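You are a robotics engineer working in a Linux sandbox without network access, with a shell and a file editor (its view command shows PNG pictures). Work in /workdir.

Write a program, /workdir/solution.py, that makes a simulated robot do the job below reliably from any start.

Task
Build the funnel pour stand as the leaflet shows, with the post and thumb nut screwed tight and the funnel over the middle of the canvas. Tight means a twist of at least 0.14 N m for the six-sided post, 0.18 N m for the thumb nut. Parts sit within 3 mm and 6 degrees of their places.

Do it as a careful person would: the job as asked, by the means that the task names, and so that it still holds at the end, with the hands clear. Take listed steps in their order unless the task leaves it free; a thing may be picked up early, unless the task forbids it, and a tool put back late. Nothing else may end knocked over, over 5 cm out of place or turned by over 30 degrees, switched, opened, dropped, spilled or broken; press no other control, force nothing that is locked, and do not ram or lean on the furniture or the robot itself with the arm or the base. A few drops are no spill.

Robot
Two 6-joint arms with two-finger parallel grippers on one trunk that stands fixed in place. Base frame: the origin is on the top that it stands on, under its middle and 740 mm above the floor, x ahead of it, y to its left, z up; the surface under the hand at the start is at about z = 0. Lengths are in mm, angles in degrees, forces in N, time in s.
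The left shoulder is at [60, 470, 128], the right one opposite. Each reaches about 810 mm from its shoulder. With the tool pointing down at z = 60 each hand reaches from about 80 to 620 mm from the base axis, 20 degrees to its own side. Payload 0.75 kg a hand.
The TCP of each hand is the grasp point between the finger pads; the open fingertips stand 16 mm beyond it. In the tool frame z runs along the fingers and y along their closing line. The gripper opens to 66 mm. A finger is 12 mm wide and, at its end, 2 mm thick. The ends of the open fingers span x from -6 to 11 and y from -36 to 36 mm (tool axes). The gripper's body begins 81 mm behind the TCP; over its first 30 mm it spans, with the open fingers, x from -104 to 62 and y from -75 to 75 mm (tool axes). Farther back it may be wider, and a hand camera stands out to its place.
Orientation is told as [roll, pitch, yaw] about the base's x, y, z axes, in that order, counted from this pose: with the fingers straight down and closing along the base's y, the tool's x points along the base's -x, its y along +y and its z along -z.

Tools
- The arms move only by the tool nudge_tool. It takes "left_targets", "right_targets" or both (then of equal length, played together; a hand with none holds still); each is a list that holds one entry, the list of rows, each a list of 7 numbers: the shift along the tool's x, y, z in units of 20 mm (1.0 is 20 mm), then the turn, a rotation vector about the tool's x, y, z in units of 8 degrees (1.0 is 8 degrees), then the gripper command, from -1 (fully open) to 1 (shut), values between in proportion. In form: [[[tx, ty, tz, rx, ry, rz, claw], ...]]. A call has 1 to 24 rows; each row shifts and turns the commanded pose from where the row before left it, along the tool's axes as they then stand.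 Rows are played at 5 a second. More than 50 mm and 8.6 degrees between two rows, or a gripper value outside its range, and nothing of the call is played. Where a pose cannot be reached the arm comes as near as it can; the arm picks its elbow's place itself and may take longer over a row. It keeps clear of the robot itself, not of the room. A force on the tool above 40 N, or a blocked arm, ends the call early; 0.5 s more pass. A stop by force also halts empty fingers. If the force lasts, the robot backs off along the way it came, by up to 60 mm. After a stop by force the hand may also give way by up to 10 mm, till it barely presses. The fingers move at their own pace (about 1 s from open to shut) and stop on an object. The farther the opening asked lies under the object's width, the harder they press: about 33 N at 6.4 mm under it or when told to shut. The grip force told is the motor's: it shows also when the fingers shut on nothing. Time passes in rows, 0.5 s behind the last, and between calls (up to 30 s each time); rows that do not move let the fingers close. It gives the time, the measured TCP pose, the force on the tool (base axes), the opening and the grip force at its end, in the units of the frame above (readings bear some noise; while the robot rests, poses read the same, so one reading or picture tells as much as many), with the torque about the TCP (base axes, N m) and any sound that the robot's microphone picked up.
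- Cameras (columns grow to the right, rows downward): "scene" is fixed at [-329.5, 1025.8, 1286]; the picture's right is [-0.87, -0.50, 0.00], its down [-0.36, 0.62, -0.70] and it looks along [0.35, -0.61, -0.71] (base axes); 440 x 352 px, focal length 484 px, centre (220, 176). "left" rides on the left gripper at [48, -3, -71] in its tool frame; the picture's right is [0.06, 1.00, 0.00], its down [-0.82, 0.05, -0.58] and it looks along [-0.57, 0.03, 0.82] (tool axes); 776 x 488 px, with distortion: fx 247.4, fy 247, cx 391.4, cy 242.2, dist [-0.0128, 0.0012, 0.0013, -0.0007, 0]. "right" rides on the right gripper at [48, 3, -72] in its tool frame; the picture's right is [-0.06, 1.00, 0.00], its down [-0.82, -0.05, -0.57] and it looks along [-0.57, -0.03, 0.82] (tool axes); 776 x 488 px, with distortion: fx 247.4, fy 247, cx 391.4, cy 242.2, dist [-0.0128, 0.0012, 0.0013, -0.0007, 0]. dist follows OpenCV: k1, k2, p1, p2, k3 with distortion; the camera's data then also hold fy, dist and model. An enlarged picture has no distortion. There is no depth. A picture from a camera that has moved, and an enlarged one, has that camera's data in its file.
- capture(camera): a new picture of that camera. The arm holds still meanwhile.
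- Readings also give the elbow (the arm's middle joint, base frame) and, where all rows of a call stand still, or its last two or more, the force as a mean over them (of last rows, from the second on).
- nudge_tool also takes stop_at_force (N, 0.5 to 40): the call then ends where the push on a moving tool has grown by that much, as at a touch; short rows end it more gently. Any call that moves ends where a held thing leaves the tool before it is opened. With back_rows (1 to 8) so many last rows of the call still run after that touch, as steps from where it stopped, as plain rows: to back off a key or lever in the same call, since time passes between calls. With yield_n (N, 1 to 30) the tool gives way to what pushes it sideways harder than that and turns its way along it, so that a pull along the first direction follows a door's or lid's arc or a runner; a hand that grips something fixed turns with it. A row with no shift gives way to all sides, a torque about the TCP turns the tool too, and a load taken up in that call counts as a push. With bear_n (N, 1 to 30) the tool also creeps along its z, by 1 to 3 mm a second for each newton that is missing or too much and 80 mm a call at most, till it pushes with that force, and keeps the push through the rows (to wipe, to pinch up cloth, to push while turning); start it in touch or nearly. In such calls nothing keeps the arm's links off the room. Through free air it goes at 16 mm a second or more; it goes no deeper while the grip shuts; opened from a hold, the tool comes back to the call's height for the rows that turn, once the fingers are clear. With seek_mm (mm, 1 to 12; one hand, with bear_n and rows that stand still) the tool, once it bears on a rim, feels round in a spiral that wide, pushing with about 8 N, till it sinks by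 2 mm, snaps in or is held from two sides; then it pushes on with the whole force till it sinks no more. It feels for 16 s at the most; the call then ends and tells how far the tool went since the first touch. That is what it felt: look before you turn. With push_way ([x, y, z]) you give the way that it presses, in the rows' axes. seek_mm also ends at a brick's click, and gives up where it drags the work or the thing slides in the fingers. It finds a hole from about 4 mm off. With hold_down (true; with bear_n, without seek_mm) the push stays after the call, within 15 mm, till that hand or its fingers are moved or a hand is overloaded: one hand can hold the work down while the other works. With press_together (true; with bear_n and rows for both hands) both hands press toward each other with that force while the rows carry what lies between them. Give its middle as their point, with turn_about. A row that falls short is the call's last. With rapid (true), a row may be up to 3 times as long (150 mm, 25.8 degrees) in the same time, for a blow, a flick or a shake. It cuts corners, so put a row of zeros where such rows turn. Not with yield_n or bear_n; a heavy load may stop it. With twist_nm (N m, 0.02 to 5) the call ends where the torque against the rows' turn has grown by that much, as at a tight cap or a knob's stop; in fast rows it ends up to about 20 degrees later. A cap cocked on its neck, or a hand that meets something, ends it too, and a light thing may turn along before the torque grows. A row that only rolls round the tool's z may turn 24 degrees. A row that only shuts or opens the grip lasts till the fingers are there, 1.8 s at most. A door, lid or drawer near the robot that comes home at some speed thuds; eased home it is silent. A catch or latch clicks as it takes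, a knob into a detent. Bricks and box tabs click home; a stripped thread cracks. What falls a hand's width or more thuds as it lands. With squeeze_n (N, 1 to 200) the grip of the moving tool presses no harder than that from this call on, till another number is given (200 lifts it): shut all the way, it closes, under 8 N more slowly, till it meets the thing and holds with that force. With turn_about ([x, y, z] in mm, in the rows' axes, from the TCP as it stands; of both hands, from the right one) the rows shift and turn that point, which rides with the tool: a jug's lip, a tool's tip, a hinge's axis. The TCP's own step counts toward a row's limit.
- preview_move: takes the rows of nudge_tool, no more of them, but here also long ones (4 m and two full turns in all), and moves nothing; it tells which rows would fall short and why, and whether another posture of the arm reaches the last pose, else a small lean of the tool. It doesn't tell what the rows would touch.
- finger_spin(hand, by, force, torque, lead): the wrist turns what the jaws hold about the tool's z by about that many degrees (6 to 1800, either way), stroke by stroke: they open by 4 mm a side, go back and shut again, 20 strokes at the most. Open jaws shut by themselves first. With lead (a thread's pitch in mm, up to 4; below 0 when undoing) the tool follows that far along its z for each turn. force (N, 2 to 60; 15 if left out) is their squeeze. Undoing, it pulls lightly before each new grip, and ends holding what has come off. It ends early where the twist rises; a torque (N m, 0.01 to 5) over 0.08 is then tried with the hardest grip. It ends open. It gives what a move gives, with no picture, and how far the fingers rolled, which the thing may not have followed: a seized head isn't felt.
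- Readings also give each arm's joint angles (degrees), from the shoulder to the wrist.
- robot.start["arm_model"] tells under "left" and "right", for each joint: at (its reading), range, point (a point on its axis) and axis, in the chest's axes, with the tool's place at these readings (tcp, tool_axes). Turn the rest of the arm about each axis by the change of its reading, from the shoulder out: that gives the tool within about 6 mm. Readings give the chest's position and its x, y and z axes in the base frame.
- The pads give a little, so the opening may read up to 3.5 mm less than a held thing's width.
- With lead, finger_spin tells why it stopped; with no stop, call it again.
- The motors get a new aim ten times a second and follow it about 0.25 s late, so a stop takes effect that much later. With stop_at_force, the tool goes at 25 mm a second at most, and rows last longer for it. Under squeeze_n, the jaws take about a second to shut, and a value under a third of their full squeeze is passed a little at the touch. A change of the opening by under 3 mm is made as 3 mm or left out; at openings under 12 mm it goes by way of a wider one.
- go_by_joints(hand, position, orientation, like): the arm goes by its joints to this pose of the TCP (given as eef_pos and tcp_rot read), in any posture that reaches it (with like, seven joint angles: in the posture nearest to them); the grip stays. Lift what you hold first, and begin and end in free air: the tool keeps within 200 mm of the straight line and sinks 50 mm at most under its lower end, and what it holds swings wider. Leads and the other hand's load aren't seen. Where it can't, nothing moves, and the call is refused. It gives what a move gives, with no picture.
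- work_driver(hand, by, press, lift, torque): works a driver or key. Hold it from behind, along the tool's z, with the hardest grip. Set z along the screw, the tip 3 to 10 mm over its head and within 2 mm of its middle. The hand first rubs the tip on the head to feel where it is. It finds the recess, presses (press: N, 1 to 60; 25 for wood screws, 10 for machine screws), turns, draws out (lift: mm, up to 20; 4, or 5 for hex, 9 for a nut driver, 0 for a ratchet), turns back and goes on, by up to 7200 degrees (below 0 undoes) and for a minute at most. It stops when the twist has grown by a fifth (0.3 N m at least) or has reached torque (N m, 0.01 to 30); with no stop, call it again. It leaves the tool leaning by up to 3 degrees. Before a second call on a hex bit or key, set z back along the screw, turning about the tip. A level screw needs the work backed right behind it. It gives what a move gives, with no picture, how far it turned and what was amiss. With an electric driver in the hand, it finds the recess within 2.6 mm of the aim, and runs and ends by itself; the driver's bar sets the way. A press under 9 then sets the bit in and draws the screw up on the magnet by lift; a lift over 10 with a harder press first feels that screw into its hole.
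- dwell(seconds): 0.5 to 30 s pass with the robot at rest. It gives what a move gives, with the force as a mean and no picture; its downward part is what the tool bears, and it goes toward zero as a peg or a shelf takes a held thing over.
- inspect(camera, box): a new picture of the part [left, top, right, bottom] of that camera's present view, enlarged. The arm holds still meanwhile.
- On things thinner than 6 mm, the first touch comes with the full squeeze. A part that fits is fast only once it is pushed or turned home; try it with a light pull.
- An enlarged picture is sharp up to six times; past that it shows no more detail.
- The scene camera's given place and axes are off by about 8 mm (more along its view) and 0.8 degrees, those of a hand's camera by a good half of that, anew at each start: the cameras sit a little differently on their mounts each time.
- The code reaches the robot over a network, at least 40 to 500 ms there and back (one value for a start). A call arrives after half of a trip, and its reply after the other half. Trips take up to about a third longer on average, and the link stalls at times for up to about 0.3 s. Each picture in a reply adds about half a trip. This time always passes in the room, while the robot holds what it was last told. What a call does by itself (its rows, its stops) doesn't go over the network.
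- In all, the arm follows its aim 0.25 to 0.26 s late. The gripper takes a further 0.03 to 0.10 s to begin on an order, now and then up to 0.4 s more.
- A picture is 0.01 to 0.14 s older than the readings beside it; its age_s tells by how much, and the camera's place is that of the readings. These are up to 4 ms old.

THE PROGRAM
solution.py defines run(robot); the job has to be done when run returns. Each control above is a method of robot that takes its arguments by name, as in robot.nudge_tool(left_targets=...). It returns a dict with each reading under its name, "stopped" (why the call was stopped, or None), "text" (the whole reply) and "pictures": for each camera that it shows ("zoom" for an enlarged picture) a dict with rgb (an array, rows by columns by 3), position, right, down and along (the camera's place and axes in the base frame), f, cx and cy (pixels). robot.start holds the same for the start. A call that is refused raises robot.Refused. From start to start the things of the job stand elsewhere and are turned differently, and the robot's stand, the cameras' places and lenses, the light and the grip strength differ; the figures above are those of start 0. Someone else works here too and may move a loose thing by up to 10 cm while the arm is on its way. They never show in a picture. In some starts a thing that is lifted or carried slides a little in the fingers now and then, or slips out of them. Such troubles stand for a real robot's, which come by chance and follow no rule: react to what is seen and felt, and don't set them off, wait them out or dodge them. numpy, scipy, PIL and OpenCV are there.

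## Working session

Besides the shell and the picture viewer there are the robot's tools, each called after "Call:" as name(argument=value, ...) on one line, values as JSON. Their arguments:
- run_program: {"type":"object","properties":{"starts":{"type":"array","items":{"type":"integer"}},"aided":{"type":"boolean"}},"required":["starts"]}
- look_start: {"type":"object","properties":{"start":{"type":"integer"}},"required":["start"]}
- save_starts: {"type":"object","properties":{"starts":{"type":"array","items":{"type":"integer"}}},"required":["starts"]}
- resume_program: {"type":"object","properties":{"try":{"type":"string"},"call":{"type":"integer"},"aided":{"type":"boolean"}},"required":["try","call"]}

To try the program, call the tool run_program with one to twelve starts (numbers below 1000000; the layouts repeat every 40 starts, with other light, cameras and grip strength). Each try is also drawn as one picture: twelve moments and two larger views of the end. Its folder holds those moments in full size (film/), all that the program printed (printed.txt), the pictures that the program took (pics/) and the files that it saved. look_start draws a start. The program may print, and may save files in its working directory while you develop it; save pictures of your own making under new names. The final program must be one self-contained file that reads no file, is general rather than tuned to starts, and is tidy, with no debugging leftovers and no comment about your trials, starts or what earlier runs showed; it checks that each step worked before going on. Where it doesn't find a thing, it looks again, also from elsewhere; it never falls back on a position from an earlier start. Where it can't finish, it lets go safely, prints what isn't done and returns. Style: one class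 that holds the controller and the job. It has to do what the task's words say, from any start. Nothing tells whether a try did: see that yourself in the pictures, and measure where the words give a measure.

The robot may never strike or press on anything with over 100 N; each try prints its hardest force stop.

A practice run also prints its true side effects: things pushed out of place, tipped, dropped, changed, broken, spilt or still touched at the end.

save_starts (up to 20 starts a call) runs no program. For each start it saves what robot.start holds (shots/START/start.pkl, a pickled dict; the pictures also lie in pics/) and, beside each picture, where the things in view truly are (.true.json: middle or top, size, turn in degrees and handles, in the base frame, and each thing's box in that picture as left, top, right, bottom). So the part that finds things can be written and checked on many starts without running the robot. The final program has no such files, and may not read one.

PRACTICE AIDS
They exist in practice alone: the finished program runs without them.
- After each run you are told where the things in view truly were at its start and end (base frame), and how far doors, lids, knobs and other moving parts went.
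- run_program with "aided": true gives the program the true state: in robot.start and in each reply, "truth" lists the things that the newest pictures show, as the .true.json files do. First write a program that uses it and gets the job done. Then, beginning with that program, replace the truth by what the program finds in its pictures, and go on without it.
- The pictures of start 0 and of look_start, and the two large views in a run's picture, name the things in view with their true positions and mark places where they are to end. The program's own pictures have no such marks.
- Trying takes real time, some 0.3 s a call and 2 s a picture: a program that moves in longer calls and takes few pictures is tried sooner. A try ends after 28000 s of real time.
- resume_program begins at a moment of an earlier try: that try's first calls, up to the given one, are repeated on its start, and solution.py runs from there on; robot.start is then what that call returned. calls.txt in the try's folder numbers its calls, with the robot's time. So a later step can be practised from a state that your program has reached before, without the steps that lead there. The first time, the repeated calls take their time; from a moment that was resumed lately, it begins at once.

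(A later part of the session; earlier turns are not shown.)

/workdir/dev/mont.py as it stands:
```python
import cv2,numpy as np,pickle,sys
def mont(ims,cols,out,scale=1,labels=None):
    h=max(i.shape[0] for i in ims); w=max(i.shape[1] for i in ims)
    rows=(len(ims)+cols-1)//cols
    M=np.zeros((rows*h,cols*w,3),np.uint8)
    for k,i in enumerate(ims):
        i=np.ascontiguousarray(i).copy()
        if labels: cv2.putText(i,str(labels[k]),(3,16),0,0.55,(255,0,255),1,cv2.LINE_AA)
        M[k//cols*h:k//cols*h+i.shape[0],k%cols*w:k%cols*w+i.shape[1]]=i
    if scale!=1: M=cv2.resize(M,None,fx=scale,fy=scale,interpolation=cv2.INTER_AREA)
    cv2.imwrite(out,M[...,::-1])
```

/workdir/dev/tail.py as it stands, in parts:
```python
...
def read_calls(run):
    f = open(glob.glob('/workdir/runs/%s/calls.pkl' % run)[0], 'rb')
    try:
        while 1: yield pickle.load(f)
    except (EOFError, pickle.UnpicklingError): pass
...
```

```bash
cd /workdir; cat src/c_parts.py; cat dev/t8.py; cat dev/tail.py; cat dev/mk.py; ls runs | tail -40
```

```text
# ---------------------------------------------------------------- the things of the job
# A colour class maps red, blue and light (see log_colour) to a fit from 0 to 1.

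WOOD = np.array([0.09, -0.19, 5.25])
COLOURS = {
    "slate": lambda red, blue, light: ramp(blue - red, -0.2, 0.15),
    "grey": lambda red, blue, light: ramp(blue - red, -0.22, -0.08) * ramp(blue - red, 0.17, 0.1) * ramp(light, 4.2, 4.5),
    "white": lambda red, blue, light: ramp(blue - red, -0.22, -0.08) * ramp(blue - red, 0.19, 0.07) * ramp(light, 4.3, 4.8),
    "steel": lambda red, blue, light: ramp(blue - red, -0.28, -0.12) * ramp(blue - red, 0.6, 0.4),
    "black": lambda red, blue, light: ramp(light, 4.55, 4.15) * ramp(abs(blue - red), 0.5, 0.3),
    "blue": lambda red, blue, light: ramp(blue - red, 0.35, 0.75),
    "yellow": lambda red, blue, light: ramp(red - blue * 2.5, 0.9, 1.7) * ramp(red + blue * 0.6, 0.05, -0.1),
    "red": lambda red, blue, light: ramp(red, 0.3, 0.65),
    "cloth": lambda red, blue, light: np.maximum(ramp(red, 0.25, 0.4), ramp(blue, -0.35, -0.5)),
}
FINGER = hull([(x, y, z) for z, xs, ys in ((16.5, (-3, 8), (0, 2.5)), (-44, (-27, 29), (3, 26)), (-81, (-22, 27), (5, 26)))
               for x in xs for y in ys])
FINGERS = [(side, hull(FINGER.corners * [1, side, 1])) for side in (1, -1)]
OPEN = 66
FLOOR = 8
PINS = np.array([(-60, 11, FLOOR), (60, 11, FLOOR), (-60, -61, FLOOR), (60, -61, FLOOR)], float)
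STUD = np.array([0, 80, FLOOR], float)
MIDDLE = PINS.mean(0)
RIM = np.delete(grid((-75, 0, 75), (-50, 0, 50), [16]).reshape(-1, 3), 4, 0)
TRAY = lathe([(0, 0), (155.6, 0), (155.6, 16), (151.3, 16), (151.3, FLOOR), (0, FLOOR)], 4, 45)
PEGS = joined(*(moved(lathe([(0, 0), (4, 0), (4, 10.3), (2.3, 12), (0, 12)], 16), shift(pin)) for pin in PINS),
              moved(lathe([(0, 0), (3.7, 0), (3.7, 13.2), (3, 14), (0, 14)], 16), shift(STUD)))


def make_kind(shape, colour=None, tilts=(0,), period=360, spins=(0,), levels=(1, 6)):
    """A kind of thing: its shape and colour, and the tilts, turns and heights at which it may rest."""
    skin = skin_points(shape, np.clip(shape.radius / 40, 3, 7))
    rests = [[turn(Z, yaw) @ turn(Y, tilt) @ turn(Z, spin) for yaw in yaws for spin in spins] for tilt in tilts
             for yaws in (np.arange(0, 360, 10).reshape(4, -1) if tilt % 180 else [np.arange(0, period, 10)])]
    rests = [np.array([shift((level - apply(pose, shape.corners)[:, 2].min()) * Z - apply(pose, skin.mean(0)) * [1, 1, 0])
                       @ pose for pose in poses for level in levels]) for poses in rests]
    widths = length(shape.corners[:, :2])
    waist = shape.corners[widths > 0.8 * widths.max(), 2]
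    return Record(shape=shape, colour=COLOURS.get(colour), skin=skin, rests=rests, tilts=tilts, period=period,
                  flip=turn_about((waist.min() + waist.max()) / 2 * Z, X, 180))


KINDS = {
    "board": make_kind(block((-125, 125), (-110, 110), (0, 6)), "slate", period=10, levels=[0]),
    "tray": make_kind(TRAY, "grey", period=90, levels=[0]),
    "pegs": make_kind(PEGS),
    "pan": make_kind(joined(TRAY, PEGS), "grey"),
    "leaflet": make_kind(hull([(x, y, z) for x, z in ((-93, 0), (93, 0), (0, 265)) for y in (-210, 210)]), "white"),
    "cover": make_kind(block((-110, 110), (-110, 110), (0, 35))),
    "holder": make_kind(tube(20.3, 29, 0, 56)),
    "block": make_kind(block((-50, 50), (-20, 20), (0, 35))),
    "peg": make_kind(rod(4, 0, 14, 12)),
    "riser": make_kind(lathe([(0, 14), (4.3, 14), (4.3, 0), (14, 0), (14, 4.5), (12.35, 4.5), (11.55, 30), (0, 30)]),
                       "white", (0, 21, 94, 180), 10),
    "canvas": make_kind(block((-75, 75), (-50, 50), (0, 16)), "white", period=180, levels=(4, 41)),
    "post": make_kind(joined(rod(12, 0, 68, 6), lathe([(0, 68), (5, 68), (5, 137), (3.7, 137), (3.7, 151), (0, 151)], 20)),
                      "steel", (0, 90), 60, [30], [6]),
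    "sleeve": make_kind(tube(5.3, 10, 0, 50), "black", (0, 72, 90), 10),
    "ring arm": make_kind(joined(tube(5.3, 12, 0, 20), moved(tube(20, 28, 0, 8), shift(105 * X)),
                                 block((10, 79), (-7, 7), (0, 8)), block((10, 71), (-4, 4), (8, 17))), "blue", (0, 180)),
    "nut": make_kind(joined(tube(4.4, 14.65, 5, 15), tube(4.4, 8.5, 0, 5)), "yellow", (0, 35, 90, 180), 10),
    "funnel": make_kind(lathe([(4, 0), (6, 0), (6, 18), (19.2, 40.5), (19.2, 50), (28, 50), (28, 74), (25, 74), (25, 53),
                               (17, 53), (17, 41), (4, 18)]), "red", (0, 68, 180), 10, levels=(1, 6, 12)),
    "divider": make_kind(joined(block((-23.4, 23.4), (-1.5, 1.5), (0, 21)), block((-1.5, 1.5), (-23.4, 23.4), (0, 21)),
                                lathe([(0, 21), (4, 21), (4, 29), (7, 29), (7, 43), (0, 43)], 24)),
                         "yellow", (0, 16, 40, 115), 90, (0, 45)),
}


def make_thing(name, pose, seat=None):
    return Record(name=name, pose=pose, seat=seat, built=False, facing=None, **vars(KINDS[name]))


def middle_of(thing):
    return apply(thing.pose, thing.shape.middle)


def make_grip(width, squeeze, heights, depths, mouth, rests, period=0, flats=15):
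    """How a part is taken: across that width, at one of the heights on its axis, so far toward the fingertips.

    It has to be lowered by mouth onto its seat, can be put aside at the tilts in rests,
    looks the same after a turn by period (0 if its turn doesn't matter), and has its flats so far apart.
    """
    height, depth, spin, tilt = grid(heights, depths, steps(0, 345, 15), steps(-120, 120, 7.5)).reshape(-1, 4).T
    grasps = shift(height[:, None] * Z) @ turn(Z, spin) @ turn(Y, tilt) @ DOWN @ shift(-depth[:, None] * Z)
    costs = abs(height - heights[0]) / 10 + abs(depth - depths[0]) / 4 + (tilt / 40) ** 2 + 8 * (spin % flats > 0)
    return Record(width=width, wide=min(width + 12, OPEN), squeeze=squeeze, grasps=grasps, costs=costs, mouth=mouth,
                  rests=rests, period=period, plain=shift(heights[0] * Z) @ DOWN @ shift(-depths[0] * Z))


GRIPS = {
    "riser": make_grip(24.5, 200, [17], [7, 10, 12], 12, (0, 94)),
    "post": make_grip(21, 200, [62], [13], 9, (0, 90), flats=60),
    "sleeve": make_grip(20, 20, [32, 22], [4, 9, 12], 83, (0, 90)),
    "ring arm": make_grip(24, 200, [12], [9], 33, (0,), 360),
    "nut": make_grip(28.5, 200, [10], [9, 12], 5, (0, 90)),
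    "funnel": make_grip(55.5, 20, [62], [6, 10], 25, (68,)),
    "divider": make_grip(14, 200, [36], [8], 21, (0,), 90),
}
THREADS = {"post": Record(travel=5.3, pitch=1.25, flats=60, stroke=240),
           "nut": Record(travel=8, pitch=1.25, flats=45, stroke=225)}
from R import *
import sys
run,lo,hi=sys.argv[1],int(sys.argv[2]),int(sys.argv[3]); T=truths(run); last=None
for n,nm,kw,r in read_calls(run):
    if lo<=n<=hi and 'right_wrist_torque' in r:
        t=T[n]; py=t['drip pan'][0][1]; a=[wrap(t[k][0][1]-py) for k in ('six-sided post','ring arm','thumb nut')]
        if a!=last or (r['right_finger_gap']<32 and len(sys.argv)>4): print(n,'pan',py,'post/ring/nut',*a,'gap',r['right_finger_gap'],'Tz',r['right_wrist_torque'][2],'q',r['right_joint angles'][-1])
        last=a


# ================================================================ development harness
import pickle, time, sys, os, traceback, glob, resource
np.set_printoptions(precision=1, suppress=True, linewidth=200)
_out = open(os.environ.get('OUT', 'out.txt'), 'a')
_J = Record(job=None, depth=0)
def log(*a):
    print('#%-4d' % (_J.job.robot.n if _J.job and _J.job.robot else 0) + '  ' * _J.depth, *a, file=_out, flush=True)
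def _strip(rep, n):
    rep = dict(rep); pics = rep.get('pictures') or {}
    if n:
        for v in pics.values(): os.makedirs('p', exist_ok=True); cv2.imwrite('p/%d.png' % n, v['rgb'])
    rep['pictures'] = {k: {**v, 'rgb': None} for k, v in pics.items()}; return rep
SNAPPED = ['track_pan', 'measure_grip', 'detect', 'confirm', 'pick', 'shove', 'insert', 'tighten', 'move_canvas', 'travel']
def read_calls(run):
    f = open(glob.glob('/workdir/runs/%s/calls.pkl' % run)[0], 'rb')
    try:
        while 1: yield pickle.load(f)
    except (EOFError, pickle.UnpicklingError): pass
class Halt(BaseException): pass
class Recorder:
    def __init__(s, robot):
        s.r = robot; s.n = 0; s.Refused = robot.Refused; s.start = robot.start
        s.f = open('calls.pkl', 'wb'); pickle.dump((0, 'start', {}, _strip(s.start, 0)), s.f)
    def __getattr__(s, name):
        def call(**kw):
            s.n += 1
            try: rep = getattr(s.r, name)(**kw)
            except s.r.Refused as e:
                log('REFUSED', name, e); s.n -= REFUSED_UNCOUNTED; raise
            pickle.dump((s.n, name, kw, _strip(rep, s.n if name in ('capture', 'inspect') else 0)), s.f); s.f.flush()
            if rep.get('stopped'): log('STOP', rep['stopped'][:90], *[l[-24:] for l in rep['text'].splitlines() if 'first touch' in l])
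            if 'sound' in rep.get('text', '').lower(): log('SOUND', [l for l in rep['text'].splitlines() if 'sound' in l.lower()])
            return rep
        return call
REFUSED_UNCOUNTED = 0
def _pose(T): return '%s t%.0f h%.0f' % (T[:3, 3], angle(T[:3, 2], Z), heading(T[:3, 0]))
def _tool(T): return '%s lean %.0f>%.0f' % (T[:3, 3], lean_of(T), heading(T[:3, 2]))
def _show(x):
    if isinstance(x, Record): return getattr(x, 'hand', None) or getattr(x, 'name', '')
    return '%.1f' % x if isinstance(x, (int, float)) else ''
def _force(arm): return 'F%s gap %.1f' % (np.array(_J.job.reading[arm.hand + '_contact_force']), arm.gap)
def _wrap(name, after=None, enter=True):
    owner = FunnelStand if hasattr(FunnelStand, name) else None
    fn = getattr(owner, name) if owner else globals()[name]
    def call(*a, **k):
        b = a[1:] if owner else a; t = time.process_time()
        if enter: log(name, *filter(None, map(_show, b)))
        _J.depth += enter
        try: r = fn(*a, **k)
        finally: _J.depth -= enter
        if after:
            m = after(r, *b, **k); t = time.process_time() - t
            if m: log('=' if enter else name, m, '(%.0fs)' % t if t > 3 and not enter else '')
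        return r
    setattr(owner, name, call) if owner else globals().__setitem__(name, call)
_support = support
def support(*a):
    _J.last = _support(*a); return _J.last
_wrap('survey', lambda r: ' | '.join('%s %s' % (t.name, _pose(t.pose)) for t in [_J.job.pan] + _J.job.fixtures[:3]) + ' errors %s' % [a.errors[:6] for a in _J.job.arms])
for _n in ('place_pan', 'install', 'install_canvas', 'move_canvas', 'tighten', 'search', 'recover', 'set_down', 'insert'): _wrap(_n)
_wrap('find', lambda r, name, *a: '%s %s' % (name, '%s %.2f/%.2f' % (_pose(r.pose), *r.score) if r else None), False)
_wrap('refit', lambda r, *a: setattr(_J, 'refit', r), False)
_wrap('track_pan', lambda r, v: '%s %s %.2f/%.2f' % (r, _pose(_J.job.pan.pose), *_J.refit.score), False)
_wrap('confirm', lambda r, arm, p: '%s %.2f' % (_pose(p.pose), _J.refit.score[0]), False)
_wrap('measure_grip', lambda r, arm, v: 'in tool %s axis %s h%.0f %.2f' % (arm.grip[:3, 3], 100 * arm.grip[:3, 2], heading(arm.grip[:3, 0]), _support(arm.held, v, _J.job.blockers(arm.held))[0]), False)
_wrap('take_hold', lambda r, arm, p, *a: '%s in tool %s h%.0f %s' % (p.name, arm.grip[:3, 3], heading(arm.grip[:3, 0]), _force(arm)), False)
_wrap('plan_move', lambda r, arms, sc, t, seat: r and '%s %.1f pick %s place %s %s' % (r.arm.hand, r.cost, _tool(t.pose @ r.grasp), _tool(r.place), '' if r.seat is seat else 'REST') or 'NONE', False)
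_wrap('plan_canvas', lambda r, *a: r and '%.1f pick %s tilt %d place %s tilt %d' % (r.cost, _tool(r.pick[0] @ r.grasp), r.pick[1], _tool(r.place[0] @ r.grasp), r.place[1]) or 'NONE', False)
_wrap('plan_pan_place', lambda r, *a: _pose(r), False)
_wrap('shove', lambda r, plan, *a: '%s from %s by %s got %s' % (plan.arm.hand, _tool(plan.tool), (plan.move @ plan.tool - plan.tool)[:3, 3], r[:3, 3]))
_wrap('lower', lambda r, arm, goal, mouth: '%s miss %s %s' % (r, arm.tool[:3, 3] - goal[:3, 3], _force(arm)), False)
_wrap('feel_down', lambda r, arm, goal, level: '%s foot %s' % (r, ((arm.tool - goal) @ arm.grip)[:3, 3]), False)
_wrap('track_base', lambda r, p, v: p.seat[0] != 'pan' and '%s %.2f' % (_pose(_J.job.named(p.seat[0]).pose), _J.refit.score[0]), False)
_wrap('on_seat', lambda r, p: '%s %s' % (r, twist_of(inverse(_J.job.seat_of(p)) @ p.pose)[:3]), False)
_wrap('ring_offset', lambda r: '%.2f' % r, False)
_wrap('gauge', lambda r, *ps: ' | '.join('%s %s' % (p.name, twist_of(inverse(_J.job.seat_of(p)) @ p.pose)[[0, 1, 2, 5]]) for p in ps) + ' %.2f' % _J.refit.score[0], False)
_wrap('snug', lambda r, arm: '%s q5 %.0f T %.2f %s' % (r, arm.q[5], -dot(_J.job.reading[arm.hand + '_wrist_torque'], arm.tool[:3, 2]), _force(arm)), False)
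_wrap('gone', lambda r, t, *a: r and t.name, False)
_wrap('route', lambda r, arm, sc, goal: r is None and 'NONE %s -> %s' % (_tool(arm.tool), _tool(goal)), False)
_init = Setback.__init__
Setback.__init__ = lambda s, m: (log('SETBACK', m), _init(s, m))[1]
# ---- snapshots
import io
_IDS = {id(v): (n, k) for n, kind in KINDS.items() for k, v in vars(kind).items() if v is not None}
class _Rgb(np.ndarray): pass
_make_view = make_view
def make_view(picture, arm, reading):
    v = _make_view(picture, arm, reading); v.rgb = v.rgb.view(_Rgb); v.rgb.call = _J.job.robot.n if _J.job else 0; return v
class _P(pickle.Pickler):
    def persistent_id(s, o):
        if id(o) in _IDS: return ('kind', *_IDS[id(o)])
        if isinstance(o, _Rgb) and hasattr(o, 'call'): return ('rgb', o.call)
        if isinstance(o, Recorder): return ('robot',)
class _U(pickle.Unpickler):
    def persistent_load(s, p):
        if p[0] == 'kind': return getattr(KINDS.get(p[1]), p[2], None)
        if p[0] == 'robot': return None
        rgb = cv2.GaussianBlur(cv2.imread('/workdir/runs/%s/p/%d.png' % (s.run, p[1])), (0, 0), 0.7).view(_Rgb); rgb.call = p[1]; return rgb
def snap(label, *args):
    if not _J.job.robot or not _J.job.robot.r: return
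    b = io.BytesIO(); state = dict(vars(_J.job)); state['reading'] = {k: v for k, v in state['reading'].items() if k != 'pictures'}
    _P(b).dump((state, args))
    with open('snaps.pkl', 'ab') as f: pickle.dump((_J.job.robot.n, label, b.getvalue()), f)
def snaps(run):
    f = open('/workdir/runs/%s/snaps.pkl' % run, 'rb')
    try:
        while 1: yield pickle.load(f)
    except (EOFError, pickle.UnpicklingError): pass
def unsnap(run, data):
    u = _U(io.BytesIO(data)); u.run = run; state, args = u.load(); job = FunnelStand.__new__(FunnelStand); vars(job).update(state); return job, args
def _snapping(name):
    fn = getattr(FunnelStand, name)
    def call(s, *a, **k):
        snap(name, a, k); return fn(s, *a, **k)
    setattr(FunnelStand, name, call)
for _n in SNAPPED: _snapping(_n)
_persist = FunnelStand.persist
def _persist2(s, step, *a):
    _J.step += 1
    if _J.step <= _J.skip: return True
    if _J.step > _J.until: return False
    def again():
        _J.tries[_J.step] = _J.tries.get(_J.step, 0) + 1
        if _J.tries[_J.step] > _J.most: raise Halt()
        log('STEP', _J.step); snap('step', _J.step); return step()
    return _persist(s, again, *a)
FunnelStand.persist = _persist2
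_J.step, _J.skip, _J.until, _J.tries, _J.most = 0, 0, 99, {}, 5
RESUME = None
_J.hook = lambda job: None
def run(robot):
    rec = Recorder(robot); _J.job = None if RESUME else FunnelStand(rec)
    if RESUME:
        _J.job, (step,) = unsnap(RESUME[0], [d for n, label, d in snaps(RESUME[0]) if (n, label) == (RESUME[1], 'step')][-1])
        _J.job.robot, rec.n, _J.skip = rec, RESUME[1], step - 1
    try: _J.hook(_J.job); _J.job.build()
    except Halt: log('HALT'); print('halted in step', _J.step)
    except Exception as e: log(traceback.format_exc()); print('CRASH', repr(e))
    log('END t=%.0f cpu=%.0f mem=%d' % (_J.job.reading['t'], time.process_time(), resource.getrusage(resource.RUSAGE_SELF).ru_maxrss / 1024))
"""mk.py [RUN CALL] [until=N] [files]: the logged build; with RUN and CALL it resumes from that step's snapshot"""
import sys,build
a=sys.argv[1:]; extra=''
if a and a[0][0].isdigit(): extra+='RESUME = %r, %s\n'%tuple(a[:2]); a=a[2:]
for x in a: extra+='_J.until = %s\n'%x[6:] if x.startswith('until=') else open('/workdir/dev/'+x).read()
open('/workdir/solution.py','w').write("import os\nos.environ['OMP_NUM_THREADS']=os.environ['OPENBLAS_NUM_THREADS']='1'\n"+build.source()+open('/workdir/dev/tail.py').read()+extra)
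031_start24
031_start36
031_start39
031_start5
032_start0
032_start1
032_start18
032_start24
032_start36
032_start39
033_start44
033_start45
033_start46
033_start47
033_start48
033_start49
033_start50
033_start51
034_start52
034_start53
035_start54
035_start55
035_start56
035_start57
035_start59
035_start60
035_start61
035_start62
036_start52
037_start52
038_start63
038_start65
038_start66
038_start67
039_start68
039_start69
039_start70
039_start71
039_start72
039_start73
```

```bash
cd /workdir/dev; grep -n "STEP\|snug\|ring_offset\|shove" ../runs/039_start68/out.txt | sed -n '/STEP 8/,$p' | cut -c1-200 | head -80
```

```text
111:#400  STEP 8
130:#494    snug True q5 128 T 0.39 F[ 1.7  3.2 -0.1] gap 20.5 
133:#506  STEP 9
149:#559  STEP 10
180:#654  STEP 11
200:#776    snug True q5 2 T 0.30 F[ 0.6 -0.1 -0.8] gap 26.9 
203:#788  STEP 12
206:#792  ring_offset -4.02 
207:#792  shove 15.0
212:#816    snug True q5 -130 T 0.29 F[ 1.4  3.4 -4.9] gap 28.5 
215:#824  ring_offset 5.67 
216:#824  shove 15.0
221:#854    snug True q5 -125 T 0.32 F[ 3.2 11.9  0.6] gap 27.5 
224:#862  ring_offset -3.84 
225:#862  shove 15.0
230:#891    snug True q5 -121 T 0.31 F[ 1.5  2.4 -1.7] gap 29.1 
233:#899  ring_offset 5.80 
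234:#899  shove 15.0
239:#923    snug True q5 -121 T 0.32 F[ 3.5  5.7 -0.2] gap 28.5 
242:#931  ring_offset 0.87 
243:#931  STEP 13
259:#976  STEP 14
275:#1023 STEP 15
281:#1031 ring_offset 2.73 
282:#1031 shove 15.0
287:#1057   snug True q5 -120 T 0.30 F[ 3.1 10.2 -0.5] gap 28.8 
290:#1065 ring_offset -0.26 
307:#1114 STEP 16
```

```bash
cd /workdir; sed -n '/def plan_ring_turn/,/^def /p' src/f_plan.py; cat runs/039_start68/printed.txt | tail -30; ls runs/039_start68 | head -30
```

```text
def plan_ring_turn(arms, scene, pose, height, move):
    """A grip round the ring arm's ring, or round the funnel at that height in it, for making the move."""
    spin, lean = grid((0, 180), steps(-30, 30, 15)).reshape(-1, 2).T
    tools = pose @ shift((105, 0, height)) @ turn(Z, spin) @ turn(Y, lean) @ DOWN @ shift(-12 * Z)
    return plan_shove(arms, scene, tools, move, OPEN)
The stand is built.
calls.pkl
calls.txt
film
film.png
out.txt
p
pics
printed.txt
snaps.pkl
solution.py
```

```bash
cd /workdir/dev; python3 t8.py 039_start68 480 500 v; echo; python3 t8.py 039_start68 765 1120 v | cut -c1-110
```

```text
480 pan 95.0 post/ring/nut -15.0 175.0 -96.0 gap 48.3 Tz -0.05 q -98.3
483 pan 95.0 post/ring/nut -17.0 175.0 -96.0 gap 20.5 Tz 0.02 q -97.8
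484 pan 96.0 post/ring/nut 104.0 174.0 -97.0 gap 20.5 Tz 0.04 q 141.1
491 pan 96.0 post/ring/nut 103.0 174.0 -97.0 gap 20.5 Tz 0.05 q -97.7
492 pan 96.0 post/ring/nut -120.0 174.0 -97.0 gap 20.8 Tz -0.03 q 128.1
493 pan 96.0 post/ring/nut -120.0 174.0 -97.0 gap 20.5 Tz 0.25 q 128.1
494 pan 96.0 post/ring/nut -120.0 174.0 -97.0 gap 20.5 Tz 0.39 q 128.1

765 pan 96.0 post/ring/nut -120.0 -3.0 164.0 gap 48.0 Tz -0.01 q 104.4
772 pan 96.0 post/ring/nut -120.0 -3.0 164.0 gap 26.9 Tz 0.01 q -120.6
773 pan 96.0 post/ring/nut -120.0 -4.0 42.0 gap 27.2 Tz -0.25 q 1.4
774 pan 96.0 post/ring/nut -120.0 -4.0 42.0 gap 26.9 Tz 0.04 q 1.3
775 pan 96.0 post/ring/nut -120.0 -4.0 42.0 gap 26.9 Tz 0.24 q 1.5
776 pan 96.0 post/ring/nut -120.0 -4.0 41.0 gap 26.9 Tz 0.3 q 2.0
796 pan 96.0 post/ring/nut -120.0 -5.0 41.0 gap 55.0 Tz -0.01 q 56.6
797 pan 96.0 post/ring/nut -116.0 1.0 45.0 gap 55.4 Tz 0.13 q 52.9
798 pan 96.0 post/ring/nut -111.0 6.0 50.0 gap 55.0 Tz 0.1 q 49.1
799 pan 96.0 post/ring/nut -109.0 8.0 52.0 gap 55.0 Tz -0.04 q 47.9
811 pan 96.0 post/ring/nut -109.0 8.0 52.0 gap 28.5 Tz 0.01 q -133.4
812 pan 96.0 post/ring/nut -109.0 8.0 52.0 gap 28.5 Tz 0.22 q -133.1
813 pan 96.0 post/ring/nut -110.0 8.0 51.0 gap 28.5 Tz 0.22 q -132.2
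814 pan 96.0 post/ring/nut -111.0 7.0 50.0 gap 28.5 Tz 0.27 q -131.5
815 pan 96.0 post/ring/nut -111.0 7.0 49.0 gap 28.5 Tz 0.2 q -130.8
816 pan 96.0 post/ring/nut -111.0 6.0 49.0 gap 28.5 Tz 0.29 q -130.2
830 pan 96.0 post/ring/nut -112.0 5.0 48.0 gap 55.0 Tz -0.01 q 47.6
831 pan 96.0 post/ring/nut -116.0 2.0 45.0 gap 55.0 Tz 0.04 q 50.2
832 pan 96.0 post/ring/nut -117.0 0.0 43.0 gap 55.0 Tz 0.12 q 51.9
846 pan 96.0 post/ring/nut -117.0 0.0 43.0 gap 27.5 Tz 0.03 q -130.1
847 pan 96.0 post/ring/nut -117.0 0.0 43.0 gap 27.5 Tz 0.19 q -129.9
848 pan 96.0 post/ring/nut -117.0 -1.0 42.0 gap 27.5 Tz 0.23 q -129.0
849 pan 96.0 post/ring/nut -118.0 -1.0 42.0 gap 27.5 Tz 0.25 q -128.3
850 pan 96.0 post/ring/nut -118.0 -2.0 41.0 gap 27.5 Tz 0.27 q -127.7
851 pan 96.0 post/ring/nut -119.0 -2.0 40.0 gap 27.5 Tz 0.24 q -127.0
852 pan 96.0 post/ring/nut -119.0 -2.0 40.0 gap 27.5 Tz 0.25 q -126.3
853 pan 96.0 post/ring/nut -120.0 -3.0 39.0 gap 27.5 Tz 0.26 q -125.3
854 pan 96.0 post/ring/nut -120.0 -3.0 38.0 gap 27.5 Tz 0.32 q -125.0
870 pan 96.0 post/ring/nut -120.0 -4.0 38.0 gap 55.0 Tz -0.05 q 56.1
871 pan 96.0 post/ring/nut -116.0 1.0 42.0 gap 55.4 Tz 0.13 q 52.5
872 pan 96.0 post/ring/nut -115.0 5.0 46.0 gap 55.0 Tz 0.09 q 49.2
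873 pan 96.0 post/ring/nut -113.0 8.0 48.0 gap 55.0 Tz 0.03 q 47.2
885 pan 96.0 post/ring/nut -113.0 8.0 48.0 gap 28.8 Tz 0.0 q -124.9
886 pan 96.0 post/ring/nut -113.0 8.0 48.0 gap 28.8 Tz 0.24 q -124.7
887 pan 96.0 post/ring/nut -113.0 7.0 47.0 gap 28.8 Tz 0.28 q -123.9
888 pan 96.0 post/ring/nut -114.0 7.0 47.0 gap 29.1 Tz 0.27 q -123.0
889 pan 96.0 post/ring/nut -114.0 7.0 46.0 gap 29.1 Tz 0.28 q -122.5
890 pan 96.0 post/ring/nut -114.0 7.0 46.0 gap 29.1 Tz 0.28 q -122.0
891 pan 96.0 post/ring/nut -114.0 6.0 45.0 gap 29.1 Tz 0.31 q -121.6
908 pan 96.0 post/ring/nut -117.0 4.0 43.0 gap 55.0 Tz 0.15 q 49.4
909 pan 96.0 post/ring/nut -118.0 2.0 42.0 gap 55.0 Tz 0.19 q 51.0
910 pan 96.0 post/ring/nut -118.0 2.0 41.0 gap 55.0 Tz 0.11 q 51.6
922 pan 96.0 post/ring/nut -118.0 2.0 41.0 gap 28.5 Tz 0.02 q -121.5
923 pan 96.0 post/ring/nut -118.0 1.0 41.0 gap 28.5 Tz 0.32 q -121.2
964 pan 96.0 post/ring/nut -118.0 2.0 41.0 gap 55.0 Tz -0.04 q 13.1
965 pan 96.0 post/ring/nut -116.0 4.0 43.0 gap 55.0 Tz -0.06 q 13.8
989 pan 96.0 post/ring/nut -116.0 4.0 43.0 gap 25.9 Tz 0.0 q 104.9
990 pan 96.0 post/ring/nut -116.0 4.0 43.0 gap 25.9 Tz -0.06 q 104.8
991 pan 96.0 post/ring/nut -116.0 4.0 43.0 gap 25.9 Tz 0.01 q 105.1
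992 pan 96.0 post/ring/nut -116.0 4.0 43.0 gap 25.9 Tz 0.04 q 105.2
993 pan 96.0 post/ring/nut -116.0 4.0 43.0 gap 25.9 Tz 0.03 q 105.2
994 pan 96.0 post/ring/nut -116.0 4.0 43.0 gap 12.5 Tz -0.06 q 105.8
995 pan 96.0 post/ring/nut -116.0 4.0 43.0 gap 12.5 Tz 0.03 q 105.4
996 pan 96.0 post/ring/nut -116.0 4.0 43.0 gap 12.5 Tz -0.02 q 53.5
997 pan 96.0 post/ring/nut -116.0 4.0 43.0 gap 12.5 Tz -0.03 q -6.2
998 pan 96.0 post/ring/nut -116.0 4.0 43.0 gap 12.5 Tz -0.04 q -6.2
1001 pan 96.0 post/ring/nut -116.0 4.0 43.0 gap 12.5 Tz 0.05 q -5.9
1002 pan 96.0 post/ring/nut -116.0 4.0 43.0 gap 12.5 Tz 0.01 q -5.8
1003 pan 96.0 post/ring/nut -116.0 4.0 43.0 gap 12.5 Tz 0.01 q -5.8
1004 pan 96.0 post/ring/nut -116.0 4.0 43.0 gap 12.5 Tz 0.03 q -5.8
1005 pan 96.0 post/ring/nut -116.0 4.0 43.0 gap 12.5 Tz -0.01 q -5.8
1006 pan 96.0 post/ring/nut -116.0 4.0 43.0 gap 12.5 Tz 0.04 q -5.8
1007 pan 96.0 post/ring/nut -116.0 4.0 43.0 gap 12.5 Tz 0.01 q -5.8
1008 pan 96.0 post/ring/nut -116.0 4.0 43.0 gap 12.5 Tz 0.0 q -5.8
1009 pan 96.0 post/ring/nut -116.0 4.0 43.0 gap 12.5 Tz 0.01 q -5.8
1010 pan 96.0 post/ring/nut -116.0 4.0 43.0 gap 12.5 Tz -0.01 q -5.8
1011 pan 96.0 post/ring/nut -116.0 4.0 43.0 gap 12.5 Tz -0.04 q -5.4
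1012 pan 96.0 post/ring/nut -116.0 4.0 43.0 gap 12.5 Tz -0.02 q -5.6
1013 pan 96.0 post/ring/nut -116.0 4.0 43.0 gap 12.5 Tz 0.02 q -5.6
1039 pan 96.0 post/ring/nut -117.0 3.0 43.0 gap 54.4 Tz -0.05 q 51.6
1040 pan 96.0 post/ring/nut -118.0 2.0 41.0 gap 54.4 Tz 0.01 q 52.4
1041 pan 96.0 post/ring/nut -118.0 1.0 41.0 gap 54.4 Tz 0.0 q 52.4
1054 pan 96.0 post/ring/nut -118.0 1.0 41.0 gap 28.8 Tz 0.05 q -121.4
1055 pan 96.0 post/ring/nut -118.0 1.0 41.0 gap 28.8 Tz 0.24 q -121.3
1056 pan 96.0 post/ring/nut -119.0 1.0 40.0 gap 28.8 Tz 0.27 q -120.5
1057 pan 96.0 post/ring/nut -119.0 1.0 40.0 gap 28.8 Tz 0.3 q -120.3
1078 pan 96.0 post/ring/nut -119.0 1.0 40.0 gap 25.6 Tz 0.02 q 27.9
1079 pan 96.0 post/ring/nut -119.0 1.0 40.0 gap 25.6 Tz 0.02 q 27.3
1080 pan 96.0 post/ring/nut -119.0 1.0 40.0 gap 25.6 Tz 0.03 q 28.0
1081 pan 96.0 post/ring/nut -119.0 1.0 40.0 gap 25.6 Tz -0.04 q 27.8
1082 pan 96.0 post/ring/nut -119.0 1.0 40.0 gap 25.6 Tz 0.02 q 27.8
1083 pan 96.0 post/ring/nut -119.0 1.0 40.0 gap 12.5 Tz -0.02 q 27.7
1084 pan 96.0 post/ring/nut -119.0 1.0 40.0 gap 12.5 Tz 0.01 q 27.7
1085 pan 96.0 post/ring/nut -119.0 1.0 40.0 gap 12.5 Tz -0.02 q 23.8
1086 pan 96.0 post/ring/nut -119.0 1.0 40.0 gap 12.5 Tz -0.02 q 23.5
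1089 pan 96.0 post/ring/nut -119.0 1.0 40.0 gap 12.5 Tz -0.01 q 23.2
1090 pan 96.0 post/ring/nut -119.0 1.0 40.0 gap 12.5 Tz 0.05 q 23.3
1091 pan 96.0 post/ring/nut -119.0 1.0 40.0 gap 12.5 Tz 0.03 q 23.5
1092 pan 96.0 post/ring/nut -119.0 1.0 40.0 gap 12.5 Tz 0.05 q 23.5
1093 pan 96.0 post/ring/nut -119.0 1.0 40.0 gap 12.5 Tz 0.0 q 23.6
1094 pan 96.0 post/ring/nut -119.0 1.0 40.0 gap 12.5 Tz -0.01 q 23.5
1095 pan 96.0 post/ring/nut -119.0 1.0 40.0 gap 12.5 Tz 0.0 q 23.5
1096 pan 96.0 post/ring/nut -119.0 1.0 40.0 gap 12.5 Tz -0.01 q 23.5
1097 pan 96.0 post/ring/nut -119.0 1.0 40.0 gap 12.5 Tz 0.04 q 23.4
1098 pan 96.0 post/ring/nut -119.0 1.0 40.0 gap 12.5 Tz -0.02 q 23.4
1099 pan 96.0 post/ring/nut -119.0 1.0 40.0 gap 12.5 Tz 0.01 q 23.4
1100 pan 96.0 post/ring/nut -119.0 1.0 40.0 gap 12.5 Tz 0.01 q 23.4
1101 pan 96.0 post/ring/nut -119.0 1.0 40.0 gap 12.5 Tz 0.0 q 23.4
1102 pan 96.0 post/ring/nut -119.0 1.0 40.0 gap 12.5 Tz -0.02 q 23.3
1103 pan 96.0 post/ring/nut -119.0 1.0 40.0 gap 12.5 Tz 0.06 q 23.3
1104 pan 96.0 post/ring/nut -119.0 1.0 40.0 gap 12.5 Tz -0.02 q 23.3
```

```bash
cd /workdir/dev; cat t7.py; python3 t7.py 2>&1 | tail -40
```

```text
from R import *
import glob,os,re
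for run in sorted(map(os.path.basename,glob.glob('/workdir/runs/03[359]_*'))):
    L=open('/workdir/runs/%s/out.txt'%run).read().splitlines(); T=truths(run)
    offs=[(int(l[1:5]),l.split()[-1]) for l in L if 'ring_offset' in l]
    if not offs: continue
    s13=[int(l[1:5]) for l in L if 'STEP 13' in l]; s15=[int(l[1:5]) for l in L if 'STEP 15' in l]
    if not s15: continue
    def ang(n): 
        t=T[n]; py=t['drip pan'][0][1]; return np.array([wrap(t[k][0][1]-py) for k in ('six-sided post','ring arm','thumb nut')])
    a=ang(s13[0]); 
    print(run[4:],' '.join(('|' if n>s13[0] else '')+o for n,o in offs),'   post/ring/nut change 13->15',wrap(ang(s15[0])-a),'->end',wrap(ang(max(T))-a))
start45 6.87 -0.02 |0.41    post/ring/nut change 13->15 [0. 0. 0.] ->end [0. 0. 0.]
start47 5.95 -0.17 |-0.31    post/ring/nut change 13->15 [0. 0. 0.] ->end [0. 0. 0.]
start48 5.64 -0.16 |0.87    post/ring/nut change 13->15 [0. 0. 0.] ->end [0. 0. 0.]
start49 6.97 0.76 0.57 |0.12    post/ring/nut change 13->15 [0. 0. 0.] ->end [0. 0. 0.]
start51 7.52 1.40 0.92 1.14 1.14 -0.50 |-0.91 |7.02 |0.72    post/ring/nut change 13->15 [0. 0. 0.] ->end [2. 2. 0.]
start54 6.65 0.65 |1.07 |0.09    post/ring/nut change 13->15 [0. 0. 0.] ->end [0. 0. 0.]
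start55 7.77 -1.02 7.02 0.52 |-0.31    post/ring/nut change 13->15 [0. 0. 0.] ->end [0. 0. 0.]
start56 8.53 0.09 |2.04 |-0.88    post/ring/nut change 13->15 [0. 1. 1.] ->end [ 0. -1. -1.]
start57 5.90 0.97 -0.14 |-0.21    post/ring/nut change 13->15 [0. 0. 0.] ->end [0. 0. 0.]
start59 3.50 0.29 |-0.14    post/ring/nut change 13->15 [0. 0. 0.] ->end [0. 0. 0.]
start60 6.36 0.24 |0.35    post/ring/nut change 13->15 [0. 0. 0.] ->end [0. 0. 0.]
start61 3.57 0.64 |1.15 |-0.08    post/ring/nut change 13->15 [0. 0. 0.] ->end [ 0.  0. -1.]
start62 6.93 -0.43 |-0.02    post/ring/nut change 13->15 [ 0. -1.  0.] ->end [ 0. -1.  0.]
start68 -4.02 5.67 -3.84 5.80 0.87 |2.73 |-0.26    post/ring/nut change 13->15 [2. 3. 2.] ->end [-1.  0. -1.]
start69 4.50 0.12 |0.31    post/ring/nut change 13->15 [0. 0. 0.] ->end [0. 0. 0.]
start70 6.44 0.39 |0.04    post/ring/nut change 13->15 [0. 0. 0.] ->end [0. 0. 0.]
start71 8.39 0.50 |0.71    post/ring/nut change 13->15 [0. 0. 0.] ->end [0. 0. 0.]
start73 5.97 1.19 -0.28 |-0.13    post/ring/nut change 13->15 [0. 0. 0.] ->end [0. 0. 0.]
```

```bash
cd /workdir/dev; python3 t8.py 039_start68 600 777 | cut -c1-110; echo; grep -n "ring_offset\|snug\|STEP 1[1-6]" ../runs/035_start55/out.txt | cut -c1-120
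```

```text
600 pan 96.0 post/ring/nut -120.0 9.0 -97.0 gap 65.9 Tz 0.04 q 5.4
615 pan 96.0 post/ring/nut -120.0 -4.0 -97.0 gap 22.4 Tz 0.0 q 99.7
616 pan 96.0 post/ring/nut -120.0 -5.0 -97.0 gap 22.4 Tz 0.02 q 100.0
617 pan 96.0 post/ring/nut -120.0 -6.0 -97.0 gap 22.4 Tz -0.01 q 101.9
621 pan 96.0 post/ring/nut -120.0 -2.0 -97.0 gap 22.4 Tz -0.04 q 98.7
630 pan 96.0 post/ring/nut -120.0 -3.0 -97.0 gap 22.4 Tz 0.03 q 99.0
672 pan 96.0 post/ring/nut -120.0 -3.0 -98.0 gap 26.9 Tz 0.04 q 10.5
674 pan 96.0 post/ring/nut -120.0 -3.0 -21.0 gap 26.9 Tz 0.0 q -48.2
675 pan 96.0 post/ring/nut -120.0 -3.0 66.0 gap 26.9 Tz -0.01 q -114.2
679 pan 96.0 post/ring/nut -120.0 -3.0 67.0 gap 26.9 Tz -0.02 q -115.2
680 pan 96.0 post/ring/nut -120.0 -3.0 66.0 gap 26.9 Tz 0.01 q -115.0
689 pan 96.0 post/ring/nut -120.0 -3.0 172.0 gap 26.9 Tz 0.06 q 139.1
710 pan 96.0 post/ring/nut -120.0 -3.0 -58.0 gap 27.2 Tz 0.1 q 102.4
717 pan 96.0 post/ring/nut -120.0 -3.0 -59.0 gap 27.2 Tz 0.02 q -121.4
718 pan 96.0 post/ring/nut -120.0 -3.0 75.0 gap 27.2 Tz 0.05 q 103.6
724 pan 96.0 post/ring/nut -120.0 -3.0 -150.0 gap 26.9 Tz 0.02 q 103.5
730 pan 96.0 post/ring/nut -120.0 -3.0 -15.0 gap 26.9 Tz 0.07 q 103.4
739 pan 96.0 post/ring/nut -120.0 -3.0 120.0 gap 26.9 Tz 0.05 q 103.4
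747 pan 96.0 post/ring/nut -120.0 -2.0 120.0 gap 27.2 Tz -0.04 q -121.1
748 pan 96.0 post/ring/nut -120.0 -2.0 -105.0 gap 27.2 Tz 0.04 q 103.5
749 pan 96.0 post/ring/nut -120.0 -2.0 -106.0 gap 48.0 Tz 0.04 q 103.6
755 pan 96.0 post/ring/nut -120.0 -2.0 29.0 gap 27.2 Tz 0.06 q 104.3
764 pan 96.0 post/ring/nut -120.0 -3.0 164.0 gap 27.2 Tz 0.03 q 104.4
773 pan 96.0 post/ring/nut -120.0 -4.0 42.0 gap 27.2 Tz -0.25 q 1.4
776 pan 96.0 post/ring/nut -120.0 -4.0 41.0 gap 26.9 Tz 0.3 q 2.0

132:#498    snug True q5 128 T 0.31 F[-3.  -7.8 -0.1] gap 20.4 
167:#611  STEP 11
187:#741    snug True q5 14 T 0.29 F[2.8 3.9 4.2] gap 29.0 
190:#753  STEP 12
193:#757  ring_offset 7.77 
199:#785    snug True q5 -119 T 0.30 F[ 1.6  1.6 -2.2] gap 29.0 
202:#793  ring_offset -1.02 
208:#836    snug True q5 -97 T 0.31 F[ 5.3 11.5  1.1] gap 26.9 
211:#844  ring_offset 7.02 
217:#877    snug True q5 -136 T 0.33 F[ 8.3 14.4  0.7] gap 26.9 
220:#885  ring_offset 0.52 
221:#885  STEP 13
237:#933  STEP 14
253:#982  STEP 15
259:#991  ring_offset -0.31 
264:#1000 STEP 16
```

```bash
cd /workdir/dev; grep -n "ring_offset\|snug\|STEP 1[1-6]" ../runs/033_start51/out.txt | cut -c1-120; python3 - <<'E'
from R import *
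for n,nm,kw,r in read_calls('039_start68'):
    if n in (492,773,1111): print(n,nm,r['text'][:1500]); print({k:(v if k!='truth' else v[:3]) for k,v in r.items() if k=='truth'})
E
```

```text
122:#457    snug True q5 117 T 0.36 F[ 0.5  1.  -0.7] gap 20.4 
157:#572  STEP 11
175:#694    snug True q5 -10 T 0.33 F[0.7 3.9 3.3] gap 26.9 
178:#706  STEP 12
181:#710  ring_offset 7.52 
185:#738    snug True q5 -141 T 0.30 F[-5.  -8.9 -9. ] gap 26.9 
188:#746  ring_offset 1.40 
192:#772    snug True q5 -140 T 0.31 F[ 1.  -0.4  2.8] gap 26.9 
195:#780  ring_offset 0.92 
199:#819    snug True q5 -139 T 0.30 F[11.  20.4  4.3] gap 26.9 
202:#827  ring_offset 1.14 
206:#853    snug True q5 -139 T 0.29 F[0.9 1.  3.3] gap 26.9 
209:#861  ring_offset 1.14 
213:#886    snug True q5 -137 T 0.31 F[ 6.1  9.3 -0.3] gap 27.1 
216:#894  ring_offset -0.50 
217:#894  STEP 13
233:#938  STEP 14
249:#985  STEP 15
255:#993  ring_offset -0.91 
259:#1023   snug True q5 -132 T 0.29 F[ 6.9 11.  -0.2] gap 28.3 
262:#1031 ring_offset 7.02 
266:#1053   snug True q5 -132 T 0.29 F[ 9.1 16.7  0.9] gap 27.6 
269:#1061 ring_offset 0.72 
274:#1069 STEP 16
492 nudge_tool t: 819.4
left_eef_pos: [196.3, 342.3, 257.8]
left_tcp_rot: [-3.3, -0.4, 0.0]
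left_contact_force: [-0.6, 0.0, 0.0]
left_wrist_torque: [-0.02, -0.04, -0.03]
left_finger_gap: 65.9
left_grasp_force: 0.0
left_joint angles: [40.7, -34.0, 0.0, 114.9, 2.3, 96.6, 40.9]
left_elbow: [-30.0, 546.9, 410.0]
right_eef_pos: [186.8, -58.7, 83.9]
right_tcp_rot: [-0.9, -0.3, -55.6]
right_contact_force: [-0.7, -1.8, -0.6]
right_wrist_torque: [0.12, -0.03, -0.03]
right_finger_gap: 20.8
right_grasp_force: 25.4
right_joint angles: [72.7, 19.0, 0.0, 92.3, 0.4, 69.6, 128.1]
right_elbow: [106.0, -323.0, 392.1]
right joints allow a turn about the tool's z of: [40.0, -300.0]
chest position: [0.0, 0.1, 127.9]
chest axes: [[1.0, 0.0, 0.0], [0.0, 1.0, 0.0], [0.0, 0.0, 1.0]]
stopped in row 24 (right hand): the torque grew by the amount asked; the commanded pose is now the measured one
{'truth': [{'name': 'drip pan', 'centre': [265.0, -47.0, 11.0], 'size': [220.0, 220.0, 22.0], 'yaw': 96.0, 'tilt': 0, 'foot_top_z': [0.0, 22.0]}, {'name': 'canvas riser', 'centre': [320.0, 18.0, 23.0], 'size': [28.0, 28.0, 30.0], 'yaw': 45.0, 'tilt': 0, 'foot_top_z': [8.0, 38.0]}, {'name': 'canvas riser', 'centre': [260.0, -108.0, 23.0], 'size': [28.0, 28.0, 30.0], 'yaw': 99.0, 'tilt': 0, 'foot_top_z': [8.0, 38.0]}]}
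773 nudge_tool t: 1293.3
left_eef_pos: [196.3, 342.3, 257.8]
left_tcp_rot: [-3.3, -0.4, -0.1]
left_contact_force: [-0.8, 0.3, 0.6]
left_wrist_torque: [-0.01, -0.01, -0.04]
left_finger_gap: 65.9
left_grasp_force: 0.0
left_joint angles: [40.7, -34.0, 0.0, 114.9, 2.3, 96.6, 40.9]
left_elbow: [-30.0, 546.9, 410.0]
right_eef_pos: [186.3, -60.0, 165.7]
right_tcp_rot: [-0.1, 0.9, 71.5]
right_contact_force: [-1.2, -1.5, 0.7]
right_wrist_torque: [0.28, -0.1, -0.25]
right_finger_gap: 27.2
right_grasp_force: 24.4
right_joint angles: [72.9, 14.9, 0.0, 82.3, -0.1, 83.8, 1.4]
right_elbow: [99.8, -341.0, 403.0]
right joints allow a turn about the tool's z of: [170.0, -170.0]
chest position: [0.0, 0.1, 127.9]
chest axes: [[1.0, 0.0, 0.0], [0.0, 1.0, 0.0], [0.0, 0.0, 1.0]]
stopped in row 14 (right hand): the torque grew by the amount asked; the commanded pose is now the measured one
{'truth': [{'name': 'drip pan', 'centre': [264.0, -48.0, 11.0], 'size': [220.0, 220.0, 22.0], 'yaw': 96.0, 'tilt': 0, 'foot_top_z': [0.0, 22.0]}, {'name': 'canvas riser', 'centre': [319.0, 18.0, 23.0], 'size': [28.0, 28.0, 30.0], 'yaw': 45.0, 'tilt': 0, 'foot_top_z': [8.0, 38.0]}, {'name': 'canvas riser', 'centre': [260.0, -108.0, 23.0], 'size': [28.0, 28.0, 30.0], 'yaw': 99.0, 'tilt': 0, 'foot_top_z': [8.0, 38.0]}]}
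1111 nudge_tool t: 1779.9
left_eef_pos: [196.3, 342.3, 257.8]
left_tcp_rot: [-3.3, -0.4, -0.1]
left_contact_force: [-0.6, 0.3, 0.3]
left_wrist_torque: [-0.01, -0.01, -0.01]
left_finger_gap: 65.9
left_grasp_force: 0.0
left_joint angles: [40.7, -34.0, 0.0, 114.9, 2.3, 96.6, 40.9]
left_elbow: [-30.0, 546.9, 410.0]
right_eef_pos: [309.1, -74.6, 255.3]
right_tcp_rot: [-0.6, -24.7, 121.4]
right_contact_force: [9.1, 10.9, 4.7]
right_wrist_torque: [-0.29, 0.11, 0.1]
right_finger_gap: 65.9
right_grasp_force: 0.1
right_joint angles: [48.0, 15.3, 0.0, 67.9, 23.4, 88.8, -72.1]
right_elbow: [151.0, -368.2, 402.0]
right joints allow a turn about the tool's z of: [240.0, -100.0]
chest position: [0.0, 0.1, 127.9]
chest axes: [[1.0, 0.0, 0.0], [0.0, 1.0, 0.0], [0.0, 0.0, 1.0]]
{'truth': [{'name': 'drip pan', 'centre': [264.0, -48.0, 11.0], 'size': [220.0, 220.0, 22.0], 'yaw': 96.0, 'tilt': 0, 'foot_top_z': [0.0, 22.0]}, {'name': 'canvas riser', 'centre': [319.0, 18.0, 23.0], 'size': [28.0, 28.0, 30.0], 'yaw': 45.0, 'tilt': 0, 'foot_top_z': [8.0, 38.0]}, {'name': 'canvas riser', 'centre': [260.0, -108.0, 23.0], 'size': [28.0, 28.0, 30.0], 'yaw': 99.0, 'tilt': 0, 'foot_top_z': [8.0, 38.0]}]}
```

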